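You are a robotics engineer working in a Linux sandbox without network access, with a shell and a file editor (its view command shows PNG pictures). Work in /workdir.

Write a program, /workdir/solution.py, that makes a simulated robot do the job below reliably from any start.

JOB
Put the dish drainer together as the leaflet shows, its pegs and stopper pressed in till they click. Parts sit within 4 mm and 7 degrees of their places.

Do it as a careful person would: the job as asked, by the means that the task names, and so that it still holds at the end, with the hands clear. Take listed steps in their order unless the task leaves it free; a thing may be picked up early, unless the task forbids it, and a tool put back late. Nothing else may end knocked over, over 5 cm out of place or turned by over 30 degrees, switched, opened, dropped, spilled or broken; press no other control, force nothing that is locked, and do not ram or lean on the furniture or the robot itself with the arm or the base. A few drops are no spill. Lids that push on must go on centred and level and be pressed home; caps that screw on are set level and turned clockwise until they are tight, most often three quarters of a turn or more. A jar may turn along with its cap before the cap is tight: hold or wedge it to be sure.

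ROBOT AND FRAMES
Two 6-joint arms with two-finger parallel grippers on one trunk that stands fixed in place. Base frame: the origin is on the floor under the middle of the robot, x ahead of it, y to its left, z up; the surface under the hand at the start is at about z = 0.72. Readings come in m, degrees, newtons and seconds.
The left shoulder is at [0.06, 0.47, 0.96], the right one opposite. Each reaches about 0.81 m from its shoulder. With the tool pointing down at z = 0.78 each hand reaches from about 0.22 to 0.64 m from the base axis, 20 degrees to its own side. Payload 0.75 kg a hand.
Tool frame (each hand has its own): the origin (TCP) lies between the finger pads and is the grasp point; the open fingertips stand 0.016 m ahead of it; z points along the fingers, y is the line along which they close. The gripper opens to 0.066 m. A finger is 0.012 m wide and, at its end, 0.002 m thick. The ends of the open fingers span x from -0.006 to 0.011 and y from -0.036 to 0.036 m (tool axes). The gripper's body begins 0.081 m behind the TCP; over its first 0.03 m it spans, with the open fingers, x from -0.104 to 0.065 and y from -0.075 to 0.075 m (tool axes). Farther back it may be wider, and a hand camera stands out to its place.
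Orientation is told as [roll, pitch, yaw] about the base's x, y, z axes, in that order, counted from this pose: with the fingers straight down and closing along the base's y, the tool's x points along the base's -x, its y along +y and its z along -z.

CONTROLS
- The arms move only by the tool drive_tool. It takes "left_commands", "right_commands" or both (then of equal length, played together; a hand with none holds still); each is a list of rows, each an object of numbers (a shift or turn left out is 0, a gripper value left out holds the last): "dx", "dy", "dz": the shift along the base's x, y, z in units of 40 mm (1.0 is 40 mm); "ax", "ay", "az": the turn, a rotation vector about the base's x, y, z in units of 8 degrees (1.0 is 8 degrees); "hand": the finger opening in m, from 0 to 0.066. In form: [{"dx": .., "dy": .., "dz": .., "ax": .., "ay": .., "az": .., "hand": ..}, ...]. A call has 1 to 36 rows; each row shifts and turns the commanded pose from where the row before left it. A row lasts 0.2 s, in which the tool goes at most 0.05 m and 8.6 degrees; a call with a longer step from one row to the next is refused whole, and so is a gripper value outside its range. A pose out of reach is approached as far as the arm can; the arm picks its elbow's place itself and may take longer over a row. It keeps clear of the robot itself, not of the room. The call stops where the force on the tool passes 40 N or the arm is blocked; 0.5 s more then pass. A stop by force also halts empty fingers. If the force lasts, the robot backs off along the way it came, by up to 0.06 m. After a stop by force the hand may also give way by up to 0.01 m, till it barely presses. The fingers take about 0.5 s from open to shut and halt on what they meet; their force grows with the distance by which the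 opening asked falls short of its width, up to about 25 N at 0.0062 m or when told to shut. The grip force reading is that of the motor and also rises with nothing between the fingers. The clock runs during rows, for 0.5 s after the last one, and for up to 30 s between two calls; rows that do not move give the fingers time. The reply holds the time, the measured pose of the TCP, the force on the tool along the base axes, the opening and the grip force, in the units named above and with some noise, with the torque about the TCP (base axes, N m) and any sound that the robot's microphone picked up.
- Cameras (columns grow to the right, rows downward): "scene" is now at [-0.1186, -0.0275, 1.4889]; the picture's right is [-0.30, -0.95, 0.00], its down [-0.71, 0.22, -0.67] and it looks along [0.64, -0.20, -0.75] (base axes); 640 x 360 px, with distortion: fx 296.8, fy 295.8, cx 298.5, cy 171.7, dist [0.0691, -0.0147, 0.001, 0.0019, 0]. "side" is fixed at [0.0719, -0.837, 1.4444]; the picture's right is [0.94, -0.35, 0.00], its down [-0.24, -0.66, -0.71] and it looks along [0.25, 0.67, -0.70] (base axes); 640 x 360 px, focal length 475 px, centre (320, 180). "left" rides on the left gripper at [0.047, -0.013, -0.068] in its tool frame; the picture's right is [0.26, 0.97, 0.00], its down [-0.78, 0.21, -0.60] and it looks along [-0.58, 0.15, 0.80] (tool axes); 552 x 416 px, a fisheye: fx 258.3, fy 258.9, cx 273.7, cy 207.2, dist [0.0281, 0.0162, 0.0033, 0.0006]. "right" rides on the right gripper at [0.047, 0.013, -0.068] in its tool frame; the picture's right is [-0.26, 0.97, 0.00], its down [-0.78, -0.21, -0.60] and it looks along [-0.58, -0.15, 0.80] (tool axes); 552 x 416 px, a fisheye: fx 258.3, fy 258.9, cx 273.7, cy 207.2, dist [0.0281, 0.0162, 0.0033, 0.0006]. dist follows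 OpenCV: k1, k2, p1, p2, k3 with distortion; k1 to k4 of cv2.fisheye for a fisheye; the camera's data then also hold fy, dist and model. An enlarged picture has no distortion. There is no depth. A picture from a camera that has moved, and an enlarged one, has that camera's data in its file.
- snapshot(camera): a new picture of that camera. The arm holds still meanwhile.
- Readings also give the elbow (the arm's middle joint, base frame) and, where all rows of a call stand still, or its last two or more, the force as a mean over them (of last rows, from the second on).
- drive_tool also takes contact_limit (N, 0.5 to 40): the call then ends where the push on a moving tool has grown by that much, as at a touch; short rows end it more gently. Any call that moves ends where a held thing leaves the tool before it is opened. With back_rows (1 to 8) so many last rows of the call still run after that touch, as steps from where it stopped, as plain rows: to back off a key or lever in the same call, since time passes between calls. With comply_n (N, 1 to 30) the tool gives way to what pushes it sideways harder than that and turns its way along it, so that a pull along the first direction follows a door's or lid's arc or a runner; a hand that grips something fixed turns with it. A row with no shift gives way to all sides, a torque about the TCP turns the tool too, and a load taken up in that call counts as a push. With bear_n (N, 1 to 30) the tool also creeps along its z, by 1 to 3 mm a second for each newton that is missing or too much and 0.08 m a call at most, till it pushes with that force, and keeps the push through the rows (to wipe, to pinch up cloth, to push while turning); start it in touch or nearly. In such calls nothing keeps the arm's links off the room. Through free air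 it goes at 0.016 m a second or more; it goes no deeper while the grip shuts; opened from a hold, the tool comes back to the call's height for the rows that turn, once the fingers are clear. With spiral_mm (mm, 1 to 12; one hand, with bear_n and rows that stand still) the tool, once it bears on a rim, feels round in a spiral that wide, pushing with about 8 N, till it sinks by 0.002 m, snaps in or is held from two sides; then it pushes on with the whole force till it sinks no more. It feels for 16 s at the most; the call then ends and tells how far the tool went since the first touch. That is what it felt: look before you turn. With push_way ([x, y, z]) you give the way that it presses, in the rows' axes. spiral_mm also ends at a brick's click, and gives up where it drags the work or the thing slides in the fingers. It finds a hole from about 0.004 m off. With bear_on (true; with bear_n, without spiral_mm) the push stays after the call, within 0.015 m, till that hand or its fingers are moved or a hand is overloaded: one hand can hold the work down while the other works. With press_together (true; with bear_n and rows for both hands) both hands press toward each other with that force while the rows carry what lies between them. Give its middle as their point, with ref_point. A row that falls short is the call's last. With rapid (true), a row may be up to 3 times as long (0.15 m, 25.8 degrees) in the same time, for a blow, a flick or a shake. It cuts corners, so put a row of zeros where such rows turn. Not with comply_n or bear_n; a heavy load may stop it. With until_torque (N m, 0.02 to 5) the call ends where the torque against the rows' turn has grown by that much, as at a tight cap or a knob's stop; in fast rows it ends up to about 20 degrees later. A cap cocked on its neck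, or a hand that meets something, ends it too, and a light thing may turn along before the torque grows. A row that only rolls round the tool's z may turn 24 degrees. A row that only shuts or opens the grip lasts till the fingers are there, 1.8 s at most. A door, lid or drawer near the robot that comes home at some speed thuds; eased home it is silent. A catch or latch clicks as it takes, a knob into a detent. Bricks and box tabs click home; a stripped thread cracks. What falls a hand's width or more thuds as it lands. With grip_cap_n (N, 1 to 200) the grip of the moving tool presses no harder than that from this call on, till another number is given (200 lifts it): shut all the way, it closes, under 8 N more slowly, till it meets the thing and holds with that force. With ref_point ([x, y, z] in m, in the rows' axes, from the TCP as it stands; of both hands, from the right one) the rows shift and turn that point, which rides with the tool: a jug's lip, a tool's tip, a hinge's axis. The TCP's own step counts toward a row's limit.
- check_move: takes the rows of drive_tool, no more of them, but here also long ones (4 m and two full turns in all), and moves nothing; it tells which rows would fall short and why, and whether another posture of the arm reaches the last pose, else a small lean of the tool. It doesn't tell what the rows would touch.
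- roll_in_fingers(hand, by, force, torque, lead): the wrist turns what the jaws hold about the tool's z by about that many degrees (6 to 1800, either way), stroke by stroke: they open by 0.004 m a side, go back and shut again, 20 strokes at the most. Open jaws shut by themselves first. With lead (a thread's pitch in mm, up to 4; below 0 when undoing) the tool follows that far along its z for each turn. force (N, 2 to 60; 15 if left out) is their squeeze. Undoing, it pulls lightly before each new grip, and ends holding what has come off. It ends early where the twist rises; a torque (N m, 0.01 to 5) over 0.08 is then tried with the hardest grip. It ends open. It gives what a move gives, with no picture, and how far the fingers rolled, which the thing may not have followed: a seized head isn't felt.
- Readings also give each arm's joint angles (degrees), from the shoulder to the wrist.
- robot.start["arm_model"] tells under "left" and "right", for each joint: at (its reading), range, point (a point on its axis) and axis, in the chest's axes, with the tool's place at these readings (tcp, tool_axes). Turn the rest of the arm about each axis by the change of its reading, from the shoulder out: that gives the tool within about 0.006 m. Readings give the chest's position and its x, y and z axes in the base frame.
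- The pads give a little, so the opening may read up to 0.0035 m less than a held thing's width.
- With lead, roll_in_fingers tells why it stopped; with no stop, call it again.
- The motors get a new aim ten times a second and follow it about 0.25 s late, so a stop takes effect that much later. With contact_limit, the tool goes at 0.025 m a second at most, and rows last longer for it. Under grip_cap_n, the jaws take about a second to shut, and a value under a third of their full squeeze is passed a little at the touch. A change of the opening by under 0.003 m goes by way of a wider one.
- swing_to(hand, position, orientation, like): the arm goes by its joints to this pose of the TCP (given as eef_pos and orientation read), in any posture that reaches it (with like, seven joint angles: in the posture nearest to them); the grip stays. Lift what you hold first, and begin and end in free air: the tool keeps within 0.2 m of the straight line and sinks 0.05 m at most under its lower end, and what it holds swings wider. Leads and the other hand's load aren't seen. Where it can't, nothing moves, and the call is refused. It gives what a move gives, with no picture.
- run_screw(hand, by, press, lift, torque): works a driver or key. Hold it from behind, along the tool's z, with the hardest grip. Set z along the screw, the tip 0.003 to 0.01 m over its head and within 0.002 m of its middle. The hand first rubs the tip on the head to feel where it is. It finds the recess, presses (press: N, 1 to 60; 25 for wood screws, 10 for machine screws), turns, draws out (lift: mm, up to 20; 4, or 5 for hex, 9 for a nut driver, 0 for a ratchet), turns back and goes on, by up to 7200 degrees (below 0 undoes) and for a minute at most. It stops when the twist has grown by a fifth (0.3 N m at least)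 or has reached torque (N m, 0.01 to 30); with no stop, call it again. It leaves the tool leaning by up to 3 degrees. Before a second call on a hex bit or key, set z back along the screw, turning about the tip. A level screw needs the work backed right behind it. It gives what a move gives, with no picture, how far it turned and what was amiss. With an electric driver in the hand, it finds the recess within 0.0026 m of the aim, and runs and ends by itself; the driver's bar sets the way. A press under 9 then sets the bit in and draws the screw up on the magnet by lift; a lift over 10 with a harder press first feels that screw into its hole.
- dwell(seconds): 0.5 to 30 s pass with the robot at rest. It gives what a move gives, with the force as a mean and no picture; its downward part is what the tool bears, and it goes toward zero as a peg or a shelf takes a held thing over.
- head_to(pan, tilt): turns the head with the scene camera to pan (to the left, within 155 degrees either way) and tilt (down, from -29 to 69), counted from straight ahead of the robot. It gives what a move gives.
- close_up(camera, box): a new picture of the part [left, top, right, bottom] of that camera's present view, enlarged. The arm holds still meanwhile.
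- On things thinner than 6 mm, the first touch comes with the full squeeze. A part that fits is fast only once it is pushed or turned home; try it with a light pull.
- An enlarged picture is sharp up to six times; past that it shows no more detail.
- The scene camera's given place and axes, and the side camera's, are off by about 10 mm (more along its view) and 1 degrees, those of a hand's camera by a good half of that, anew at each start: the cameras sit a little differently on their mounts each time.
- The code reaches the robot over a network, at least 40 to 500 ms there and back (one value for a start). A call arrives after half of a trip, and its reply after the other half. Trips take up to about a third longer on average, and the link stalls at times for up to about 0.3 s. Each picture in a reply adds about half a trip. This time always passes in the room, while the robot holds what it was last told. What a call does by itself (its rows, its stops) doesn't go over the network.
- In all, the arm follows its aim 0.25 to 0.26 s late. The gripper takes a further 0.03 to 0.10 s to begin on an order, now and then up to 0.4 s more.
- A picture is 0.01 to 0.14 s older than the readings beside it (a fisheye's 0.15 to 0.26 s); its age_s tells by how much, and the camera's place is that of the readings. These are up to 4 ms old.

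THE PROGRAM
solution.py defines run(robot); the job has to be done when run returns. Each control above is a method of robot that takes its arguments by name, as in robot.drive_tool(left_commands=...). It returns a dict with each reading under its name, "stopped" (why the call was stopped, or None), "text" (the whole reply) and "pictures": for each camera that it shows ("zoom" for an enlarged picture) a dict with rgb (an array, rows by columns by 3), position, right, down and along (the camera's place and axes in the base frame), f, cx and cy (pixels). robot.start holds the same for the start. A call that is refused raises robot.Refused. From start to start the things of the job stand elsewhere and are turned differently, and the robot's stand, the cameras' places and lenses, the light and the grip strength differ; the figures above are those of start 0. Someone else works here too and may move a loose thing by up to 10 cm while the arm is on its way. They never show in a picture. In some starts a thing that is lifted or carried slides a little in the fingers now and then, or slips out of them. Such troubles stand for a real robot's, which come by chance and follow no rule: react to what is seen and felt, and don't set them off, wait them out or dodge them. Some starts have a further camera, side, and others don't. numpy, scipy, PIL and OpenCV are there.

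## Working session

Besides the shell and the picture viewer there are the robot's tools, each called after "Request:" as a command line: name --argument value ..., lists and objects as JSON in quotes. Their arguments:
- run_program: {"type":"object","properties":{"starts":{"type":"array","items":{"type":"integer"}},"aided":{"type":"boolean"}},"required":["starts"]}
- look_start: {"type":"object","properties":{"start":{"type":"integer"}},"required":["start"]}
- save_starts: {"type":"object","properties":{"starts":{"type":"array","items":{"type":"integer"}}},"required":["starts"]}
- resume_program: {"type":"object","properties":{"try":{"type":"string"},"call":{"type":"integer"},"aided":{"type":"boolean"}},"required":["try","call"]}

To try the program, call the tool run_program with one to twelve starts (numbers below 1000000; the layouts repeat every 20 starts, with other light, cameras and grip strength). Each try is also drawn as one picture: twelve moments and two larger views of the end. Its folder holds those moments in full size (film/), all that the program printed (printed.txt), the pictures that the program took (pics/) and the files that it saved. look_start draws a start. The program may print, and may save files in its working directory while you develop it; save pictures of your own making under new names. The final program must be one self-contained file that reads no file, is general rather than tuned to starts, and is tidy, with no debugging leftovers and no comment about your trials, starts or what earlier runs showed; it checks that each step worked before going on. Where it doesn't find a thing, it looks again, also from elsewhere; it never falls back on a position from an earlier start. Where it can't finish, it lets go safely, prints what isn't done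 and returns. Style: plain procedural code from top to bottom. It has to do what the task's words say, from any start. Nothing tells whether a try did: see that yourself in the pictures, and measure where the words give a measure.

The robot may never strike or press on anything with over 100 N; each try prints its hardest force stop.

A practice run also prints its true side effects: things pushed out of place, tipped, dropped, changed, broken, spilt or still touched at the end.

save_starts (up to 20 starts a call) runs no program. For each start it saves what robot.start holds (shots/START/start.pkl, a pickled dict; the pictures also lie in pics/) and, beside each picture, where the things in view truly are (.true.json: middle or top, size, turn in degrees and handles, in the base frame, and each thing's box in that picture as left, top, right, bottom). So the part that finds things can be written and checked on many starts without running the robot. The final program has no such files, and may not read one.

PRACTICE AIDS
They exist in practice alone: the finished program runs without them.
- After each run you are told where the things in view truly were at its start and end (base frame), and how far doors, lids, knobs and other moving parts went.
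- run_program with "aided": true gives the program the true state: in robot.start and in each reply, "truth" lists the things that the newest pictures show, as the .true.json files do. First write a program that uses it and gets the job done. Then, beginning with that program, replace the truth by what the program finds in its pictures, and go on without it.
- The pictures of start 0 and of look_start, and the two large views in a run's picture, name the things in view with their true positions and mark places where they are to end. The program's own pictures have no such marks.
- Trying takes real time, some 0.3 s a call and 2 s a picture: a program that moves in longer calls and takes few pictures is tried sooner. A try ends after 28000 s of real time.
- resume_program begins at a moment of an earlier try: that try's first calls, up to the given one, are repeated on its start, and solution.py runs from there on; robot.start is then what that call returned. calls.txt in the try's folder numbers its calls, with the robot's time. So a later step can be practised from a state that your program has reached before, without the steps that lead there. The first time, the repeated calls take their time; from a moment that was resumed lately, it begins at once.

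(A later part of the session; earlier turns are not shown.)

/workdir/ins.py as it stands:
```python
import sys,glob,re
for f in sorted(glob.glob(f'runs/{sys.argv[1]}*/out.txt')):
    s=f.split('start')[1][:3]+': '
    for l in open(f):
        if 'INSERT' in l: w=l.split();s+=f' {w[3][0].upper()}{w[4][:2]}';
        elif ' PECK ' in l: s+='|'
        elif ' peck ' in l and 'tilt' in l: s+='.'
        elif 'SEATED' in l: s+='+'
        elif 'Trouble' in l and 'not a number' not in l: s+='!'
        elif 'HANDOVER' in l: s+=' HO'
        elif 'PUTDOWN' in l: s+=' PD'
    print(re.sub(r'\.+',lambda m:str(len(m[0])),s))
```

Request:
run_program --starts '[2,222,12,14,19,3,4,5,6,11,13,15]' --aided true

```text
start 2: the program ran to its end; ended at 851 s after 317 calls; force stops 0; side effects: none; picture: runs/024_start2/film.png
truly, at the start (base frame, m): bamboo rail middle [0.37, 0.105, 0.742], turned -87.0 degrees; bamboo rail middle [0.37, -0.165, 0.742], turned -92.0 degrees; plate hoop middle [0.452, 0.25, 0.779], turned -90.0 degrees; plate hoop middle [0.49, 0.25, 0.779], turned -90.0 degrees; plate hoop middle [0.528, 0.25, 0.779], turned -90.0 degrees; plate hoop middle [0.566, 0.25, 0.779], turned -90.0 degrees; plate hoop middle [0.604, 0.25, 0.779], turned -90.0 degrees; plate hoop middle [0.642, 0.25, 0.779], turned -90.0 degrees; cutlery cup middle [0.418, -0.363, 0.777], turned -149.0 degrees; cup divider middle [0.485, -0.275, 0.786], turned -90.0 degrees; glass peg middle [0.62, -0.375, 0.792], turned -90.0 degrees; glass peg middle [0.56, -0.375, 0.792], turned -90.0 degrees; glass peg middle [0.5, -0.375, 0.792], turned -90.0 degrees; drain stopper middle [0.675, -0.336, 0.736], turned -41.0 degrees; oak work board middle [0.495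, -0.03, 0.735], turned -90.0 degrees; drainer base middle [0.535, -0.03, 0.742], turned -90.0 degrees
truly, at the end (base frame, m): bamboo rail middle [0.37, 0.105, 0.742], turned -87.0 degrees; bamboo rail middle [0.37, -0.165, 0.742], turned -92.0 degrees; plate hoop middle [0.452, 0.25, 0.779], turned -90.0 degrees; plate hoop middle [0.49, 0.25, 0.779], turned -90.0 degrees; plate hoop middle [0.528, 0.25, 0.779], turned -90.0 degrees; plate hoop middle [0.566, 0.25, 0.779], turned -90.0 degrees; plate hoop middle [0.604, 0.25, 0.779], turned -90.0 degrees; plate hoop middle [0.642, 0.25, 0.779], turned -90.0 degrees; cutlery cup middle [0.418, -0.363, 0.777], turned -149.0 degrees; cup divider middle [0.485, -0.275, 0.786], turned -90.0 degrees; glass peg middle [0.698, -0.249, 0.732], turned -82.0 degrees; glass peg middle [0.612, 0.009, 0.797], turned 16.0 degrees; glass peg middle [0.612, 0.09, 0.797], turned -14.0 degrees; drain stopper middle [0.465, -0.146, 0.751], turned -20.0 degrees; oak work board middle [0.495, -0.03, 0.735], turned -90.0 degrees; drainer base middle [0.535, -0.03, 0.742], turned -90.0 degrees
truly, parts that move: brown mailer right inner wall turns from 90 (shut) to 0 (open) degrees: 0 at the start, 0 to 0 on the way, 0 at the end
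[114 308s] Trouble: test drop
[317 851s] n.py", line 2360, in g
    out = f(*a, **k)
  File "solution.py", line 2189, in advance
    take_stock(seat)
    ~~~~~~~~~~^^^^^^
  File "solution.py", line 2177, in take_stock
    look_closer(spot)
    ~~~~~~~~~~~^^^^^^
  File "solution.py", line 2360, in g
    out = f(*a, **k)
  File "solution.py", line 2147, in look_closer
    return find_parts(take_picture(hand, box(spot + EZ * .04, (.16, .16, .1))), [spot], True)
                      ~~~~~~~~~~~~^^^^^^^^^^^^^^^^^^^^^^^^^^^^^^^^^^^^^^^^^^^^
  File "solution.py", line 907, in take_picture
    pic = STATE['robot'].close_up(camera=camera, box=frame)['pictures']['zoom']
          ~~~~~~~~~~~~~~~~~~~~~~~^^^^^^^^^^^^^^^^^^^^^^^^^^
  File "solution.py", line 2311, in f
    if DEV['clock'] > DEV.get('cap', 1700): raise RuntimeError('time cap')
                                            ^^^^^^^^^^^^^^^^^^^^^^^^^^^^^^
RuntimeError: time cap

[317 851s] cpu 257

start 222: the program ran to its end; ended at 853 s after 353 calls; force stops 0; side effects: none; picture: runs/024_start222/film.png
truly, at the start (base frame, m): bamboo rail middle [0.37, 0.105, 0.742], turned -87.0 degrees; bamboo rail middle [0.37, -0.165, 0.742], turned -92.0 degrees; plate hoop middle [0.452, 0.25, 0.779], turned -90.0 degrees; plate hoop middle [0.49, 0.25, 0.779], turned -90.0 degrees; plate hoop middle [0.528, 0.25, 0.779], turned -90.0 degrees; plate hoop middle [0.566, 0.25, 0.779], turned -90.0 degrees; plate hoop middle [0.604, 0.25, 0.779], turned -90.0 degrees; plate hoop middle [0.642, 0.25, 0.779], turned -90.0 degrees; cutlery cup middle [0.418, -0.363, 0.777], turned -149.0 degrees; cup divider middle [0.485, -0.275, 0.786], turned -90.0 degrees; glass peg middle [0.62, -0.375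, 0.792], turned -90.0 degrees; glass peg middle [0.56, -0.375, 0.792], turned -90.0 degrees; glass peg middle [0.5, -0.375, 0.792], turned -90.0 degrees; drain stopper middle [0.675, -0.336, 0.736], turned -41.0 degrees; oak work board middle [0.495, -0.03, 0.735], turned -90.0 degrees; drainer base middle [0.535, -0.03, 0.742], turned -90.0 degrees
truly, at the end (base frame, m): bamboo rail middle [0.37, 0.105, 0.742], turned -87.0 degrees; bamboo rail middle [0.37, -0.165, 0.742], turned -92.0 degrees; plate hoop middle [0.452, 0.25, 0.779], turned -90.0 degrees; plate hoop middle [0.49, 0.25, 0.779], turned -90.0 degrees; plate hoop middle [0.528, 0.25, 0.779], turned -90.0 degrees; plate hoop middle [0.566, 0.25, 0.779], turned -90.0 degrees; plate hoop middle [0.604, 0.25, 0.779], turned -90.0 degrees; plate hoop middle [0.642, 0.25, 0.779], turned -90.0 degrees; cutlery cup middle [0.418, -0.363, 0.777], turned -149.0 degrees; cup divider middle [0.485, -0.275, 0.786], turned -90.0 degrees; glass peg middle [0.49, -0.524, 0.727], turned 128.0 degrees; glass peg middle [0.612, 0.01, 0.797], turned 34.0 degrees; glass peg middle [0.613, 0.091, 0.797], turned -85.0 degrees; drain stopper middle [0.465, -0.146, 0.751], turned -24.0 degrees
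truly, parts that move: brown mailer right inner wall turns from 90 (shut) to 0 (open) degrees: 0 at the start, 0 to 0 on the way, 0 at the end
[118 278s] Trouble: the stopper 1 does not find its way in
[254 595s] Trouble: no hand can take the next part
[290 678s] Trouble: no hand can take the next part
[353 853s] ne 2193, in advance
    return pick_up(*choose_pickup(seat))
  File "solution.py", line 1883, in pick_up
    see_loose(name, [hand])
    ~~~~~~~~~^^^^^^^^^^^^^^
  File "solution.py", line 1830, in see_loose
    if not see(name, cameras, helpers):
           ~~~^^^^^^^^^^^^^^^^^^^^^^^^
  File "solution.py", line 1804, in see
    pics = [take_picture(camera, corners(name, 25 * MM) if points is None else points) for camera in cameras]
            ~~~~~~~~~~~~^^^^^^^^^^^^^^^^^^^^^^^^^^^^^^^^^^^^^^^^^^^^^^^^^^^^^^^^^^^^^^
  File "solution.py", line 904, in take_picture
    pic = STATE['robot'].snapshot(camera=camera)['pictures'][camera]
          ~~~~~~~~~~~~~~~~~~~~~~~^^^^^^^^^^^^^^^
  File "solution.py", line 2311, in f
    if DEV['clock'] > DEV.get('cap', 1700): raise RuntimeError('time cap')
                                            ^^^^^^^^^^^^^^^^^^^^^^^^^^^^^^
RuntimeError: time cap

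[353 853s] cpu 256

start 12: the program ran to its end; ended at 826 s after 414 calls; force stops 0; side effects: none; picture: runs/024_start12/film.png
truly, at the start (base frame, m): bamboo rail middle [0.383, 0.138, 0.742], turned -99.0 degrees; bamboo rail middle [0.396, -0.268, 0.742], turned 78.0 degrees; plate hoop middle [0.502, 0.3, 0.779], turned -90.0 degrees; plate hoop middle [0.54, 0.3, 0.779], turned -90.0 degrees; plate hoop middle [0.578, 0.3, 0.779], turned -90.0 degrees; plate hoop middle [0.616, 0.3, 0.779], turned -90.0 degrees; plate hoop middle [0.654, 0.3, 0.779], turned -90.0 degrees; plate hoop middle [0.692, 0.3, 0.779], turned -90.0 degrees; cutlery cup middle [0.768, -0.284, 0.767], turned 43.0 degrees; cup divider middle [0.535, -0.225, 0.786], turned -90.0 degrees; glass peg middle [0.67, -0.325, 0.792], turned -90.0 degrees; glass peg middle [0.61, -0.325, 0.792], turned -90.0 degrees; glass peg middle [0.55, -0.325, 0.792], turned -90.0 degrees; drain stopper middle [0.695, -0.391, 0.736], turned 105.0 degrees
truly, at the end (base frame, m): bamboo rail middle [0.467, 0.072, 0.747], turned -89.0 degrees; bamboo rail middle [0.396, -0.268, 0.742], turned 78.0 degrees; plate hoop middle [0.503, 0.3, 0.779], turned -90.0 degrees; plate hoop middle [0.541, 0.3, 0.779], turned -90.0 degrees; plate hoop middle [0.579, 0.3, 0.779], turned -90.0 degrees; plate hoop middle [0.617, 0.3, 0.779], turned -90.0 degrees; plate hoop middle [0.655, 0.3, 0.779], turned -90.0 degrees; plate hoop middle [0.693, 0.3, 0.779], turned -90.0 degrees; cutlery cup middle [0.584, -0.082, 0.782], turned 91.0 degrees; cup divider middle [0.654, -0.228, 0.731], turned -126.0 degrees; glass peg middle [0.625, -0.007, 0.797], turned -122.0 degrees; glass peg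 middle [0.622, 0.154, 0.797], turned 105.0 degrees; glass peg middle [0.624, 0.074, 0.797], turned -77.0 degrees; drain stopper middle [0.695, -0.391, 0.736], turned 105.0 degrees
[164 311s] Trouble: the right hand does not get to the cup 1
[267 489s] Trouble: the divider 1 does not sit well
[286 535s] Trouble: the right hand cannot bring the divider 1 to its seat
[286 535s] Trouble: the right hand cannot bring the divider 1 to its seat
[286 535s] Trouble: the right hand cannot bring the divider 1 to its seat
[286 535s] Trouble: the right hand cannot bring the divider 1 to its seat
[286 535s] GAVE UP ('divider', 0)
[295 566s] Trouble: the divider 1 is not where it was
[414 826s] The dish drainer is put together.
[414 826s] cpu 200

start 14: the program ran to its end; ended at 468 s after 259 calls; force stops 0; side effects: none; picture: runs/024_start14/film.png
truly, at the start (base frame, m): bamboo rail middle [0.42, 0.105, 0.742], turned -87.0 degrees; bamboo rail middle [0.361, -0.274, 0.732], turned -93.0 degrees; plate hoop middle [0.502, 0.25, 0.779], turned -90.0 degrees; plate hoop middle [0.54, 0.25, 0.779], turned -90.0 degrees; plate hoop middle [0.578, 0.25, 0.779], turned -90.0 degrees; plate hoop middle [0.616, 0.25, 0.779], turned -90.0 degrees; plate hoop middle [0.654, 0.25, 0.779], turned -90.0 degrees; plate hoop middle [0.692, 0.25, 0.779], turned -90.0 degrees; cutlery cup middle [0.574, -0.473, 0.767], turned -125.0 degrees; cup divider middle [0.535, -0.275, 0.786], turned -90.0 degrees; glass peg middle [0.67, -0.375, 0.792], turned -90.0 degrees; glass peg middle [0.61, -0.375, 0.792], turned -90.0 degrees; glass peg middle [0.55, -0.375, 0.792], turned -90.0 degrees; drain stopper middle [0.495, -0.369, 0.744], turned -105.0 degrees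; oak work board middle [0.545, -0.03, 0.735], turned -90.0 degrees; drainer base middle [0.585, -0.03, 0.742], turned -90.0 degrees
truly, at the end (base frame, m): bamboo rail middle [0.466, 0.021, 0.747], turned -90.0 degrees; bamboo rail middle [0.566, 0.021, 0.747], turned 90.0 degrees; plate hoop middle [0.517, -0.065, 0.784], turned -180.0 degrees; plate hoop middle [0.517, 0.106, 0.784], turned 0.0 degrees; plate hoop middle [0.517, 0.002, 0.784], turned 180.0 degrees; plate hoop middle [0.616, 0.248, 0.779], turned -90.0 degrees; plate hoop middle [0.654, 0.247, 0.779], turned -90.0 degrees; plate hoop middle [0.692, 0.247, 0.779], turned -90.0 degrees; cutlery cup middle [0.574, -0.474, 0.767], turned -125.0 degrees; cup divider middle [0.532, -0.277, 0.786], turned -90.0 degrees; glass peg middle [0.667, -0.378, 0.792], turned -90.0 degrees; glass peg middle [0.607, -0.377, 0.792], turned -90.0 degrees; glass peg middle [0.547, -0.377, 0.792], turned -90.0 degrees; drain stopper middle [0.492, -0.371, 0.744], turned -105.0 degrees
[259 466s] The dish drainer is put together.
[259 466s] cpu 143

start 19: the program ran to its end; ended at 748 s after 389 calls; force stops 0; side effects: none; picture: runs/024_start19/film.png
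truly, at the start (base frame, m): bamboo rail middle [0.241, 0.33, 0.742], turned -91.0 degrees; bamboo rail middle [0.258, -0.126, 0.742], turned 108.0 degrees; plate hoop middle [0.352, 0.35, 0.779], turned -90.0 degrees; plate hoop middle [0.39, 0.35, 0.779], turned -90.0 degrees; plate hoop middle [0.428, 0.35, 0.779], turned -90.0 degrees; plate hoop middle [0.466, 0.35, 0.779], turned -90.0 degrees; plate hoop middle [0.504, 0.35, 0.779], turned -90.0 degrees; plate hoop middle [0.542, 0.35, 0.779], turned -90.0 degrees; cutlery cup middle [0.597, -0.302, 0.767], turned 161.0 degrees; cup divider middle [0.385, -0.175, 0.786], turned -90.0 degrees; glass peg middle [0.52, -0.275, 0.792], turned -90.0 degrees; glass peg middle [0.46, -0.275, 0.792], turned -90.0 degrees; glass peg middle [0.4, -0.275, 0.792], turned -90.0 degrees; drain stopper middle [0.445, -0.156, 0.744], turned 128.0 degrees; oak work board middle [0.395, 0.07, 0.735], turned -90.0 degrees; drainer base middle [0.435, 0.07, 0.742], turned -90.0 degrees
truly, at the end (base frame, m): bamboo rail middle [0.46, 0.109, 0.747], turned -90.0 degrees; bamboo rail middle [0.359, 0.109, 0.747], turned 90.0 degrees; plate hoop middle [0.38, 0.329, 0.778], turned -83.0 degrees; plate hoop middle [0.392, 0.35, 0.779], turned -90.0 degrees; plate hoop middle [0.409, 0.025, 0.784], turned 0.0 degrees; plate hoop middle [0.409, 0.058, 0.784], turned 0.0 degrees; plate hoop middle [0.506, 0.35, 0.779], turned -90.0 degrees; plate hoop middle [0.544, 0.35, 0.779], turned -90.0 degrees; cutlery cup middle [0.597, -0.302, 0.767], turned 161.0 degrees; cup divider middle [0.385, -0.175, 0.786], turned -90.0 degrees; glass peg middle [0.52, -0.275, 0.792], turned -90.0 degrees; glass peg middle [0.46, -0.275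, 0.792], turned -90.0 degrees; glass peg middle [0.4, -0.275, 0.792], turned -90.0 degrees; drain stopper middle [0.445, -0.156, 0.744], turned 128.0 degrees
[143 302s] Trouble: the rail 1 does not find its way in
[234 459s] Trouble: the rail 1 does not find its way in
[288 561s] Trouble: test drop
[389 747s] The dish drainer is put together.
[389 747s] cpu 221

start 3: the program ran to its end; ended at 491 s after 244 calls; force stops 0; side effects: none; picture: runs/024_start3/film.png
truly, at the start (base frame, m): bamboo rail middle [0.301, 0.187, 0.732], turned 90.0 degrees; bamboo rail middle [0.397, -0.328, 0.741], turned 118.0 degrees; plate hoop middle [0.452, 0.35, 0.779], turned -90.0 degrees; plate hoop middle [0.49, 0.35, 0.779], turned -90.0 degrees; plate hoop middle [0.528, 0.35, 0.779], turned -90.0 degrees; plate hoop middle [0.566, 0.35, 0.779], turned -90.0 degrees; plate hoop middle [0.604, 0.35, 0.779], turned -90.0 degrees; plate hoop middle [0.642, 0.35, 0.779], turned -90.0 degrees; cutlery cup middle [0.632, -0.371, 0.773], turned 48.0 degrees; cup divider middle [0.485, -0.175, 0.786], turned -90.0 degrees; glass peg middle [0.62, -0.275, 0.792], turned -90.0 degrees; glass peg middle [0.56, -0.275, 0.792], turned -90.0 degrees; glass peg middle [0.5, -0.275, 0.792], turned -90.0 degrees; drain stopper middle [0.524, -0.229, 0.744], turned -12.0 degrees; oak work board middle [0.495, 0.07, 0.735], turned -90.0 degrees; drainer base middle [0.535, 0.07, 0.742], turned -90.0 degrees
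truly, at the end (base frame, m): bamboo rail middle [0.301, 0.187, 0.732], turned 90.0 degrees; bamboo rail middle [0.397, -0.328, 0.741], turned 118.0 degrees; plate hoop middle [0.452, 0.35, 0.779], turned -90.0 degrees; plate hoop middle [0.49, 0.35, 0.779], turned -90.0 degrees; plate hoop middle [0.528, 0.35, 0.779], turned -90.0 degrees; plate hoop middle [0.566, 0.35, 0.779], turned -90.0 degrees; plate hoop middle [0.604, 0.35, 0.779], turned -90.0 degrees; plate hoop middle [0.642, 0.35, 0.779], turned -90.0 degrees; cutlery cup middle [0.571, -0.046, 0.782], turned 90.0 degrees; cup divider middle [0.572, -0.047, 0.795], turned -90.0 degrees; glass peg middle [0.62, -0.275, 0.792], turned -90.0 degrees; glass peg middle [0.612, 0.11, 0.797], turned 104.0 degrees; glass peg middle [0.126, -0.148, 0.053], turned 128.0 degrees; drain stopper middle [0.524, -0.229, 0.744], turned -12.0 degrees
[146 280s] Trouble: test drop
[244 491s] The dish drainer is put together.
[244 491s] cpu 167

start 4: the program ran to its end; ended at 852 s after 401 calls; force stops 0; side effects: drainer stopper on the floor; drainer rail0 is still touched; picture: runs/024_start4/film.png
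truly, at the start (base frame, m): bamboo rail middle [0.373, 0.347, 0.742], turned 92.0 degrees; bamboo rail middle [0.37, -0.065, 0.742], turned -92.0 degrees; plate hoop middle [0.452, 0.35, 0.779], turned -90.0 degrees; plate hoop middle [0.49, 0.35, 0.779], turned -90.0 degrees; plate hoop middle [0.528, 0.35, 0.779], turned -90.0 degrees; plate hoop middle [0.566, 0.35, 0.779], turned -90.0 degrees; plate hoop middle [0.604, 0.35, 0.779], turned -90.0 degrees; plate hoop middle [0.642, 0.35, 0.779], turned -90.0 degrees; cutlery cup middle [0.413, -0.359, 0.773], turned 61.0 degrees; cup divider middle [0.485, -0.175, 0.786], turned -90.0 degrees; glass peg middle [0.62, -0.275, 0.792], turned -90.0 degrees; glass peg middle [0.56, -0.275, 0.792], turned -90.0 degrees; glass peg middle [0.5, -0.275, 0.792], turned -90.0 degrees; drain stopper middle [0.308, -0.213, 0.734], turned -162.0 degrees; oak work board middle [0.495, 0.07, 0.735], turned -90.0 degrees; drainer base middle [0.535, 0.07, 0.742], turned -90.0 degrees
truly, at the end (base frame, m): bamboo rail middle [0.573, 0.52, 0.759], turned -176.0 degrees; bamboo rail middle [0.457, 0.111, 0.747], turned -90.0 degrees; plate hoop middle [0.452, 0.35, 0.779], turned -90.0 degrees; plate hoop middle [0.49, 0.35, 0.779], turned -90.0 degrees; plate hoop middle [0.528, 0.35, 0.779], turned -90.0 degrees; plate hoop middle [0.566, 0.35, 0.779], turned -90.0 degrees; plate hoop middle [0.604, 0.35, 0.779], turned -90.0 degrees; plate hoop middle [0.642, 0.35, 0.779], turned -90.0 degrees; cutlery cup middle [0.413, -0.359, 0.773], turned 61.0 degrees; cup divider middle [0.485, -0.175, 0.786], turned -90.0 degrees; glass peg middle [0.62, -0.275, 0.792], turned -90.0 degrees; glass peg middle [0.56, -0.275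, 0.792], turned -90.0 degrees; glass peg middle [0.5, -0.275, 0.792], turned -90.0 degrees; drain stopper middle [0.207, -0.193, 0.014], turned 130.0 degrees; oak work board middle [0.495, 0.07, 0.735], turned -90.0 degrees
[57 127s] Trouble: test drop
[83 189s] Trouble: the stopper 1 is not where it was
[107 235s] Trouble: the stopper 1 is not where it was
[131 286s] Trouble: the stopper 1 is not where it was
[155 337s] Trouble: the stopper 1 is not where it was
[159 349s] GAVE UP ('stopper', 0)
[190 407s] Trouble: test drop
[372 786s] Trouble: no rail gets to its seat
[401 852s] e 1528, in travel
    swing(hand, points[-1])
    ~~~~~^^^^^^^^^^^^^^^^^^
  File "solution.py", line 2377, in swing
    before = chain(h, ARMS[h]['q'])[0]; _swing(h, q); d = difference(chain(h, ARMS[h]['q'])[0], before) / np.repeat([MM, DEG], 3)
                                        ~~~~~~^^^^^^
  File "solution.py", line 708, in swing
    take_readings(STATE['robot'].swing_to(hand=hand, position=aim[:3, 3].tolist(), orientation=angles.tolist(),
                  ~~~~~~~~~~~~~~~~~~~~~~~^^^^^^^^^^^^^^^^^^^^^^^^^^^^^^^^^^^^^^^^^^^^^^^^^^^^^^^^^^^^^^^^^^^^^^
                                          like=like.tolist()))
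                                          ^^^^^^^^^^^^^^^^^^^
  File "solution.py", line 2311, in f
    if DEV['clock'] > DEV.get('cap', 1700): raise RuntimeError('time cap')
                                            ^^^^^^^^^^^^^^^^^^^^^^^^^^^^^^
RuntimeError: time cap

[401 852s] cpu 502

start 5: the program ran to its end; ended at 532 s after 263 calls; force stops 0; side effects: none; picture: runs/024_start5/film.png
truly, at the start (base frame, m): bamboo rail middle [0.346, 0.267, 0.742], turned 75.0 degrees; bamboo rail middle [0.37, -0.115, 0.742], turned -92.0 degrees; plate hoop middle [0.452, 0.3, 0.779], turned -90.0 degrees; plate hoop middle [0.49, 0.3, 0.779], turned -90.0 degrees; plate hoop middle [0.528, 0.3, 0.779], turned -90.0 degrees; plate hoop middle [0.566, 0.3, 0.779], turned -90.0 degrees; plate hoop middle [0.604, 0.3, 0.779], turned -90.0 degrees; plate hoop middle [0.642, 0.3, 0.779], turned -90.0 degrees; cutlery cup middle [0.561, -0.41, 0.773], turned 147.0 degrees; cup divider middle [0.485, -0.225, 0.786], turned -90.0 degrees; glass peg middle [0.62, -0.325, 0.792], turned -90.0 degrees; glass peg middle [0.56, -0.325, 0.792], turned -90.0 degrees; glass peg middle [0.5, -0.325, 0.792], turned -90.0 degrees; drain stopper middle [0.35, -0.289, 0.744], turned -29.0 degrees; oak work board middle [0.495, 0.02, 0.735], turned -90.0 degrees; drainer base middle [0.535, 0.02, 0.742], turned -90.0 degrees
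truly, at the end (base frame, m): bamboo rail middle [0.346, 0.267, 0.742], turned 75.0 degrees; bamboo rail middle [0.37, -0.115, 0.742], turned -92.0 degrees; plate hoop middle [0.452, 0.3, 0.779], turned -90.0 degrees; plate hoop middle [0.49, 0.3, 0.779], turned -90.0 degrees; plate hoop middle [0.528, 0.3, 0.779], turned -90.0 degrees; plate hoop middle [0.566, 0.3, 0.779], turned -90.0 degrees; plate hoop middle [0.604, 0.3, 0.779], turned -90.0 degrees; plate hoop middle [0.642, 0.3, 0.779], turned -90.0 degrees; cutlery cup middle [0.572, -0.096, 0.782], turned 90.0 degrees; cup divider middle [0.573, -0.095, 0.795], turned 90.0 degrees; glass peg middle [0.62, -0.325, 0.792], turned -90.0 degrees; glass peg middle [0.56, -0.325, 0.792], turned -91.0 degrees; glass peg middle [0.501, -0.325, 0.792], turned -87.0 degrees; drain stopper middle [0.466, -0.096, 0.751], turned -28.0 degrees
[57 131s] Trouble: test drop
[93 204s] Trouble: the right hand does not get to the cup 1
[111 238s] Trouble: the cup 1 is not where it was
[263 531s] The dish drainer is put together.
[263 531s] cpu 146

start 6: the program ran to its end; ended at 399 s after 194 calls; force stops 0; side effects: none; picture: runs/024_start6/film.png
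truly, at the start (base frame, m): bamboo rail middle [0.307, 0.07, 0.732], turned -87.0 degrees; bamboo rail middle [0.376, -0.078, 0.742], turned 98.0 degrees; plate hoop middle [0.452, 0.3, 0.779], turned -90.0 degrees; plate hoop middle [0.49, 0.3, 0.779], turned -90.0 degrees; plate hoop middle [0.528, 0.3, 0.779], turned -90.0 degrees; plate hoop middle [0.566, 0.3, 0.779], turned -90.0 degrees; plate hoop middle [0.604, 0.3, 0.779], turned -90.0 degrees; plate hoop middle [0.642, 0.3, 0.779], turned -90.0 degrees; cutlery cup middle [0.642, -0.248, 0.777], turned -108.0 degrees; cup divider middle [0.485, -0.225, 0.786], turned -90.0 degrees; glass peg middle [0.62, -0.325, 0.792], turned -90.0 degrees; glass peg middle [0.56, -0.325, 0.792], turned -90.0 degrees; glass peg middle [0.5, -0.325, 0.792], turned -90.0 degrees; drain stopper middle [0.313, -0.236, 0.734], turned 2.0 degrees; oak work board middle [0.495, 0.02, 0.735], turned -90.0 degrees; drainer base middle [0.535, 0.02, 0.742], turned -90.0 degrees
truly, at the end (base frame, m): bamboo rail middle [0.307, 0.07, 0.732], turned -87.0 degrees; bamboo rail middle [0.376, -0.078, 0.742], turned 98.0 degrees; plate hoop middle [0.452, 0.3, 0.779], turned -90.0 degrees; plate hoop middle [0.49, 0.3, 0.779], turned -90.0 degrees; plate hoop middle [0.528, 0.3, 0.779], turned -90.0 degrees; plate hoop middle [0.566, 0.3, 0.779], turned -90.0 degrees; plate hoop middle [0.604, 0.3, 0.779], turned -90.0 degrees; plate hoop middle [0.642, 0.3, 0.779], turned -90.0 degrees; cutlery cup middle [0.57, -0.096, 0.782], turned -90.0 degrees; cup divider middle [0.469, -0.183, 0.744], turned 109.0 degrees; glass peg middle [0.62, -0.325, 0.792], turned -90.0 degrees; glass peg middle [0.56, -0.325, 0.792], turned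 -90.0 degrees; glass peg middle [0.5, -0.325, 0.792], turned -90.0 degrees; drain stopper middle [0.465, -0.096, 0.751], turned 17.0 degrees
[93 191s] Trouble: test drop
[115 211s] Trouble: no hand can take the next part
[125 256s] Trouble: the divider 1 is not where it was
[137 279s] Trouble: the divider 1 is not where it was
[154 314s] Trouble: the right hand has missed the divider 1
[158 325s] GAVE UP ('divider', 0)
[194 399s] The dish drainer is put together.
[194 399s] cpu 136

start 11: the program ran to its end; ended at 378 s after 174 calls; force stops 0; side effects: none; picture: runs/024_start11/film.png
truly, at the start (base frame, m): bamboo rail middle [0.305, 0.229, 0.742], turned -98.0 degrees; bamboo rail middle [0.287, -0.214, 0.742], turned 107.0 degrees; plate hoop middle [0.402, 0.3, 0.779], turned -90.0 degrees; plate hoop middle [0.44, 0.3, 0.779], turned -90.0 degrees; plate hoop middle [0.478, 0.3, 0.779], turned -90.0 degrees; plate hoop middle [0.516, 0.3, 0.779], turned -90.0 degrees; plate hoop middle [0.554, 0.3, 0.779], turned -90.0 degrees; plate hoop middle [0.592, 0.3, 0.779], turned -90.0 degrees; cutlery cup middle [0.574, -0.227, 0.777], turned -5.0 degrees; cup divider middle [0.435, -0.225, 0.786], turned -90.0 degrees; glass peg middle [0.57, -0.325, 0.792], turned -90.0 degrees; glass peg middle [0.51, -0.325, 0.792], turned -90.0 degrees; glass peg middle [0.45, -0.325, 0.792], turned -90.0 degrees; drain stopper middle [0.296, -0.032, 0.744], turned -175.0 degrees; oak work board middle [0.445, 0.02, 0.735], turned -90.0 degrees; drainer base middle [0.485, 0.02, 0.742], turned -90.0 degrees
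truly, at the end (base frame, m): bamboo rail middle [0.506, 0.06, 0.747], turned 90.0 degrees; bamboo rail middle [0.287, -0.214, 0.742], turned 107.0 degrees; plate hoop middle [0.402, 0.3, 0.779], turned -90.0 degrees; plate hoop middle [0.44, 0.3, 0.779], turned -90.0 degrees; plate hoop middle [0.478, 0.3, 0.779], turned -90.0 degrees; plate hoop middle [0.516, 0.3, 0.779], turned -90.0 degrees; plate hoop middle [0.554, 0.3, 0.779], turned -90.0 degrees; plate hoop middle [0.592, 0.3, 0.779], turned -90.0 degrees; cutlery cup middle [0.574, -0.227, 0.777], turned -5.0 degrees; cup divider middle [0.435, -0.225, 0.786], turned -90.0 degrees; glass peg middle [0.57, -0.325, 0.792], turned -90.0 degrees; glass peg middle [0.51, -0.325, 0.792], turned -90.0 degrees; glass peg middle [0.45, -0.325, 0.792], turned -90.0 degrees; drain stopper middle [0.296, -0.032, 0.744], turned -175.0 degrees
[51 102s] Trouble: the left arm was stopped: stopped in row 11 (left hand): the held thing left the tool; the commanded pose is now the measured one
[63 131s] Trouble: the rail 1 has been moved
[76 167s] Trouble: the rail 1 is not where it was
[95 214s] Trouble: the left hand has missed the rail 1
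[103 225s] Trouble: no hand can take the next part
[109 262s] GAVE UP ('rail', 0)
[113 262s] Trouble: no hand can take the next part
[174 378s] The dish drainer is put together.
[174 378s] cpu 169

start 13: the program ran to its end; ended at 854 s after 370 calls; force stops 0; side effects: none; picture: runs/024_start13/film.png
truly, at the start (base frame, m): bamboo rail middle [0.284, 0.185, 0.742], turned 72.0 degrees; bamboo rail middle [0.282, -0.123, 0.742], turned 85.0 degrees; plate hoop middle [0.402, 0.3, 0.779], turned -90.0 degrees; plate hoop middle [0.44, 0.3, 0.779], turned -90.0 degrees; plate hoop middle [0.478, 0.3, 0.779], turned -90.0 degrees; plate hoop middle [0.516, 0.3, 0.779], turned -90.0 degrees; plate hoop middle [0.554, 0.3, 0.779], turned -90.0 degrees; plate hoop middle [0.592, 0.3, 0.779], turned -90.0 degrees; cutlery cup middle [0.647, -0.282, 0.767], turned 2.0 degrees; cup divider middle [0.435, -0.225, 0.786], turned -90.0 degrees; glass peg middle [0.57, -0.325, 0.792], turned -90.0 degrees; glass peg middle [0.51, -0.325, 0.792], turned -90.0 degrees; glass peg middle [0.45, -0.325, 0.792], turned -90.0 degrees; drain stopper middle [0.293, -0.338, 0.744], turned -73.0 degrees; oak work board middle [0.445, 0.02, 0.735], turned -90.0 degrees; drainer base middle [0.485, 0.02, 0.742], turned -90.0 degrees
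truly, at the end (base frame, m): bamboo rail middle [0.284, 0.185, 0.742], turned 72.0 degrees; bamboo rail middle [0.282, -0.123, 0.742], turned 85.0 degrees; plate hoop middle [0.402, 0.3, 0.779], turned -90.0 degrees; plate hoop middle [0.44, 0.3, 0.779], turned -90.0 degrees; plate hoop middle [0.478, 0.3, 0.779], turned -90.0 degrees; plate hoop middle [0.516, 0.3, 0.779], turned -90.0 degrees; plate hoop middle [0.554, 0.3, 0.779], turned -90.0 degrees; plate hoop middle [0.592, 0.3, 0.779], turned -90.0 degrees; cutlery cup middle [0.647, -0.282, 0.767], turned 2.0 degrees; cup divider middle [0.435, -0.225, 0.786], turned -90.0 degrees; glass peg middle [0.603, -0.19, 0.736], turned -87.0 degrees; glass peg middle [0.562, 0.14, 0.797], turned -86.0 degrees; glass peg middle [0.563, 0.059, 0.797], turned 175.0 degrees; drain stopper middle [0.293, -0.338, 0.744], turned -73.0 degrees; oak work board middle [0.445, 0.02, 0.735], turned -90.0 degrees; drainer base middle [0.485, 0.02, 0.742], turned -90.0 degrees
truly, parts that move: brown mailer right inner wall turns from 90 (shut) to 0 (open) degrees: 0 at the start, 0 to 0 on the way, 0 at the end
[57 120s] Trouble: test drop
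[309 710s] Trouble: no hand can take the next part
[370 854s] ^^
  File "solution.py", line 2442, in follow
    return _follow2(hand, path, *a, **k)
  File "solution.py", line 2353, in follow
    q0 = ARMS[hand]['q']; out = _follow(hand, path, *a, **k)
                                ~~~~~~~^^^^^^^^^^^^^^^^^^^^^
  File "solution.py", line 740, in follow
    send(hand, aims + aims[-1:] * 3 + [path[-1] + lead(hand, path[-1], 0)], opening)
    ~~~~^^^^^^^^^^^^^^^^^^^^^^^^^^^^^^^^^^^^^^^^^^^^^^^^^^^^^^^^^^^^^^^^^^^^^^^^^^^^
  File "solution.py", line 728, in send
    reply = take_readings(STATE['robot'].drive_tool(**{hand + '_commands': rows[i:i + 36]}))
                          ~~~~~~~~~~~~~~~~~~~~~~~~~^^^^^^^^^^^^^^^^^^^^^^^^^^^^^^^^^^^^^^^^
  File "solution.py", line 2311, in f
    if DEV['clock'] > DEV.get('cap', 1700): raise RuntimeError('time cap')
                                            ^^^^^^^^^^^^^^^^^^^^^^^^^^^^^^
RuntimeError: time cap

[370 854s] cpu 274

start 15: the program ran to its end; ended at 401 s after 206 calls; force stops 0; side effects: none; picture: runs/024_start15/film.png
truly, at the start (base frame, m): bamboo rail middle [0.319, 0.132, 0.742], turned 94.0 degrees; bamboo rail middle [0.326, -0.155, 0.742], turned -82.0 degrees; plate hoop middle [0.402, 0.3, 0.779], turned -90.0 degrees; plate hoop middle [0.44, 0.3, 0.779], turned -90.0 degrees; plate hoop middle [0.478, 0.3, 0.779], turned -90.0 degrees; plate hoop middle [0.516, 0.3, 0.779], turned -90.0 degrees; plate hoop middle [0.554, 0.3, 0.779], turned -90.0 degrees; plate hoop middle [0.592, 0.3, 0.779], turned -90.0 degrees; cutlery cup middle [0.558, -0.416, 0.773], turned 164.0 degrees; cup divider middle [0.435, -0.225, 0.786], turned -90.0 degrees; glass peg middle [0.57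, -0.325, 0.792], turned -90.0 degrees; glass peg middle [0.51, -0.325, 0.792], turned -90.0 degrees; glass peg middle [0.45, -0.325, 0.792], turned -90.0 degrees; drain stopper middle [0.662, -0.314, 0.734], turned -2.0 degrees; oak work board middle [0.445, 0.02, 0.735], turned -90.0 degrees; drainer base middle [0.485, 0.02, 0.742], turned -90.0 degrees
truly, at the end (base frame, m): bamboo rail middle [0.319, 0.132, 0.742], turned 94.0 degrees; bamboo rail middle [0.326, -0.155, 0.742], turned -82.0 degrees; plate hoop middle [0.402, 0.3, 0.779], turned -90.0 degrees; plate hoop middle [0.44, 0.3, 0.779], turned -90.0 degrees; plate hoop middle [0.478, 0.3, 0.779], turned -90.0 degrees; plate hoop middle [0.516, 0.3, 0.779], turned -90.0 degrees; plate hoop middle [0.554, 0.3, 0.779], turned -90.0 degrees; plate hoop middle [0.592, 0.3, 0.779], turned -90.0 degrees; cutlery cup middle [0.521, -0.096, 0.782], turned 90.0 degrees; cup divider middle [0.522, -0.096, 0.795], turned -90.0 degrees; glass peg middle [0.57, -0.325, 0.792], turned -90.0 degrees; glass peg middle [0.51, -0.325, 0.792], turned -90.0 degrees; glass peg middle [0.45, -0.325, 0.792], turned -90.0 degrees; drain stopper middle [0.415, -0.096, 0.751], turned 73.0 degrees
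[90 195s] Trouble: test drop
[206 400s] The dish drainer is put together.
[206 400s] cpu 121
```

```bash
cd /workdir; python ins.py 024; sed -n '14,200p' runs/024_start11/out.txt | cut -c1-190 | head -90
```

```text
11/: !!!!!! Lra1|+
12/:  Lra1|+ HO Lpe1|+! Rcu1||+ Rdi1|!!!!! PD! HO Lpe1|+ Rpe1|+
13/:  Rpe! Rpe1||1|+ HO Lpe1|+!
14/:  Lra1|+ Rra1||+ Lho1|+ Lho1|+ Lho1|+
15/:  Rst1|+ Rcu! Rcu1||1||1|+ Rdi1|+
19/:  Rra1|+ Lra1||1||1||1||1||! Lra1||1||1||1||1||! Lra1|+ Lho! Lho1|+ Lho1|+
2/o:  PD Rst1|+ Rpe! Rpe1||+ HO Lpe1|+
222:  PD Rst1||1||1||1||1||! PD Rst1|+ Rpe1|+ HO Lpe1|+!! PD
3/o:  Rcu1|+ Rdi1|+ HO! HO Lpe1|+
4/o:  Rst!!!!! Lra! Lra1|+ PD PD PD PD! PD
5/o:  Rcu!!! Rcu1||1||+ Rdi1|+ Rst1|+
6/o:  Rcu1|+ Rdi!!!!! Rst1|+
[32 70s] L10 r:rightfinger1=117/123 r:rightfinger-1=116/122 odd 0.9 r0.2mm/0.13  0.3s
[32 70s] L11 r:tray=343/350 odd 0.8 r1.0mm/0.53  0.2s
[35 76s] L12 r:rightfinger1=109/123 r:rightfinger-1=122/122 odd 0.6 r0.3mm/0.08  0.2s
[35 76s] L13 r:tray=315/350 odd 0.5 r1.2mm/0.32  0.2s
[37 83s] PLAN r0 r1 h2 h3 hoop
[37 83s] ===== ('rail', 0)
[38 83s] L14 s:cup1=251/350 odd 0.5   0.2s
[39 83s] L15 s:rail1=285/350 odd 0.9   0.2s
[40 83s] L16 s:rail2=306/350 odd 0.3   0.1s
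[41 83s] L17 s:stopper1=83/99 odd 1.2   0.1s
[41 83s] PICK left rail 1 cost 0.4 [ 0.   0.  12.5] z [-0.07 -0.01 -1.  ] at [-184.25  208.04    3.5 ] axis [0.07 0.01 1.  ]
[45 91s] L18 l:hoop3=49/57 l:rail1=253/258 s:rail1=188/302 odd 2.0 l2.4mm/0.42  0.5s
[47 94s] L19 l:rail1=248/268 odd 1.0 l1.1mm/0.07  0.2s
[48 97s] peck [ 0.76 -1.18  2.09]
[49 97s] L20 l:rail1=233/263 odd 1.2 l0.6mm/0.13  0.2s
[50 99s] fingers left 0 -> 23.4
[51 102s] drive_tool HEARD None STOPPED stopped in row 11 (left hand): the held thing left the tool; the commanded pose is now the measured one
[51 102s] PRINT Trouble: the left arm was stopped: stopped in row 11 (left hand): the held thing left the tool; the commanded pose is now the measured one
[51 102s] RECOVER
[52 103s] fingers left 40 -> 40.1
[55 112s] ===== ('rail', 0)
[56 112s] L21 s:cup1=257/350 odd 0.3   0.2s
[57 112s] L22 s:rail2=307/350 odd 0.1   0.2s
[58 112s] L23 s:stopper1=86/99 odd 0.5   0.1s
[59 112s] L24 s:rail1=151/252 odd 4.3   0.2s
[59 112s] PICK right rail 1 cost 10.8 [ 0.   75.   13.93] z [ 0.    0.34 -0.94] at [-81.54  39.42  -5.42] axis [-0.01 -0.    1.  ]
[63 131s] L25 r:hoop3=91/141 r:hoop4=178/214 r:rail1=78/230 s:hoop4=3/3 s:rail1=111/232 odd 2.9 r0.1mm/0.02 hoop 3:HIDDEN hoop 4:HIDDEN rail 1:AMISS 1.7s
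[63 131s] L26 r:hoop3=66/95 r:hoop4=177/214 r:rail1=134/243 s:rail1=162/283 odd 2.9 r2.1mm/0.37  1.4s
[63 131s] L27 r:hoop3=61/95 r:hoop4=177/214 r:rail1=103/198 s:rail1=137/208 odd 0.7 r0.4mm/0.03  1.4s
[63 131s] PRINT Trouble: the rail 1 has been moved
[63 131s] RECOVER
[65 143s] ===== ('rail', 0)
[66 143s] L28 s:cup1=256/350 odd 0.2   0.2s
[67 143s] L29 s:rail1=127/350 odd 0.2  rail 1:AMISS 0.2s
[67 143s] L30 s:rail1=90/316 odd 0.8  rail 1:AMISS 0.1s
[67 143s] L31 s:rail1=98/260 odd 2.3  rail 1:AMISS 0.2s
[67 143s] L32 s:rail1=50/259 odd 0.8  rail 1:AMISS 0.2s
[68 143s] L33 s:rail2=306/350 odd 0.0   0.2s
[69 143s] L34 s:stopper1=85/99 odd 0.3   0.2s
[70 143s] L35 s:rail1=150/252 odd 4.2   0.2s
[70 143s] PICK left rail 1 cost 9.0 [ 0.   30.   13.21] z [ 0.   -0.17 -0.98] at [-81.53  39.44  -5.26] axis [-0. -0.  1.]
[74 163s] L36 l:hoop3=56/68 l:hoop4=69/82 l:rail1=62/163 s:rail1=198/325 odd 3.9 l4.6mm/0.92  1.6s
[76 167s] L37 l:rail1=86/198 odd 2.7 l0.9mm/0.24 rail 1:AMISS 0.2s
[76 167s] L38 l:rail1=93/192 odd 2.0 l0.0mm/0.00 rail 1:AMISS 0.2s
[76 167s] L39 l:rail1=56/224 odd 0.6 l0.0mm/0.00 rail 1:AMISS 0.2s
[76 167s] L40 l:rail1=63/220 odd 0.6 l0.0mm/0.00 rail 1:AMISS 0.2s
[76 167s] PRINT Trouble: the rail 1 is not where it was
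[76 167s] RECOVER
[77 169s] fingers left 40 -> 40.0
[79 173s] fingers right 66 -> 66.2
[82 183s] ===== ('rail', 0)
[83 183s] L41 s:cup1=253/350 odd 0.1   0.2s
[84 183s] L42 s:rail2=307/350 odd 0.1   0.2s
[85 183s] L43 s:stopper1=87/99 odd 0.3   0.1s
[86 183s] L44 s:rail1=148/252 odd 4.1   0.4s
[86 183s] PICK left rail 1 cost 8.8 [ 0.    0.   13.21] z [ 0.01 -0.17 -0.98] at [-81.45  39.54  -5.1 ] axis [-0.01 -0.    1.  ]
[88 204s] SWING moved left [-1.48  1.76 -2.08  0.23  0.19  0.01]
[90 204s] L45 l:hoop3=29/38 l:hoop4=65/67 l:rail1=145/262 s:rail1=88/187 odd 1.2 l1.0mm/0.14  1.6s
[92 208s] L46 l:rail1=99/187 odd 0.7 l0.6mm/0.10  0.2s
[93 212s] peck [-1.12 -0.05  1.06]
[94 212s] L47 l:rail1=98/179 odd 0.5 l0.5mm/0.02  0.2s
[95 214s] fingers left 0 -> 31.7
[95 214s] PRINT Trouble: the left hand has missed the rail 1
[95 214s] RECOVER
[96 215s] fingers left 40 -> 40.0
[99 225s] ===== ('rail', 0)
[100 225s] L48 s:cup1=255/350 odd 0.2   0.2s
[101 225s] L49 s:rail1=159/246 odd 0.6   0.2s
[102 225s] L50 s:rail2=307/350 odd 0.1   0.1s
[103 225s] L51 s:stopper1=88/99 odd 0.2   0.1s
[103 225s] PRINT Trouble: no hand can take the next part
[103 225s] RECOVER
[104 252s] fingers left 66 -> 65.9
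[106 256s] fingers right 66 -> 66.2
[109 262s] PRINT GAVE UP ('rail', 0)
[109 262s] ===== ('rail', 1)
[110 262s] L52 s:cup1=252/350 odd 0.1   0.1s
[111 262s] L53 s:rail2=306/350 odd 0.0   0.1s
[112 262s] L54 s:stopper1=86/99 odd 0.2   0.1s
[113 262s] L55 s:rail1=152/247 odd 4.8   0.1s
[113 262s] PRINT Trouble: no hand can take the next part
[113 262s] RECOVER
[114 278s] fingers left 66 -> 65.9
[116 282s] fingers right 66 -> 66.2
[119 288s] ===== ('rail', 1)
[120 288s] L56 s:cup1=253/350 odd 0.2   0.2s
[121 288s] L57 s:rail2=309/350 odd 0.1   0.2s
[122 288s] L58 s:stopper1=88/99 odd 0.1   0.1s
[123 288s] L59 s:rail1=74/271 odd 3.3  rail 1:AMISS 0.2s
[135 288s] survey 2
```

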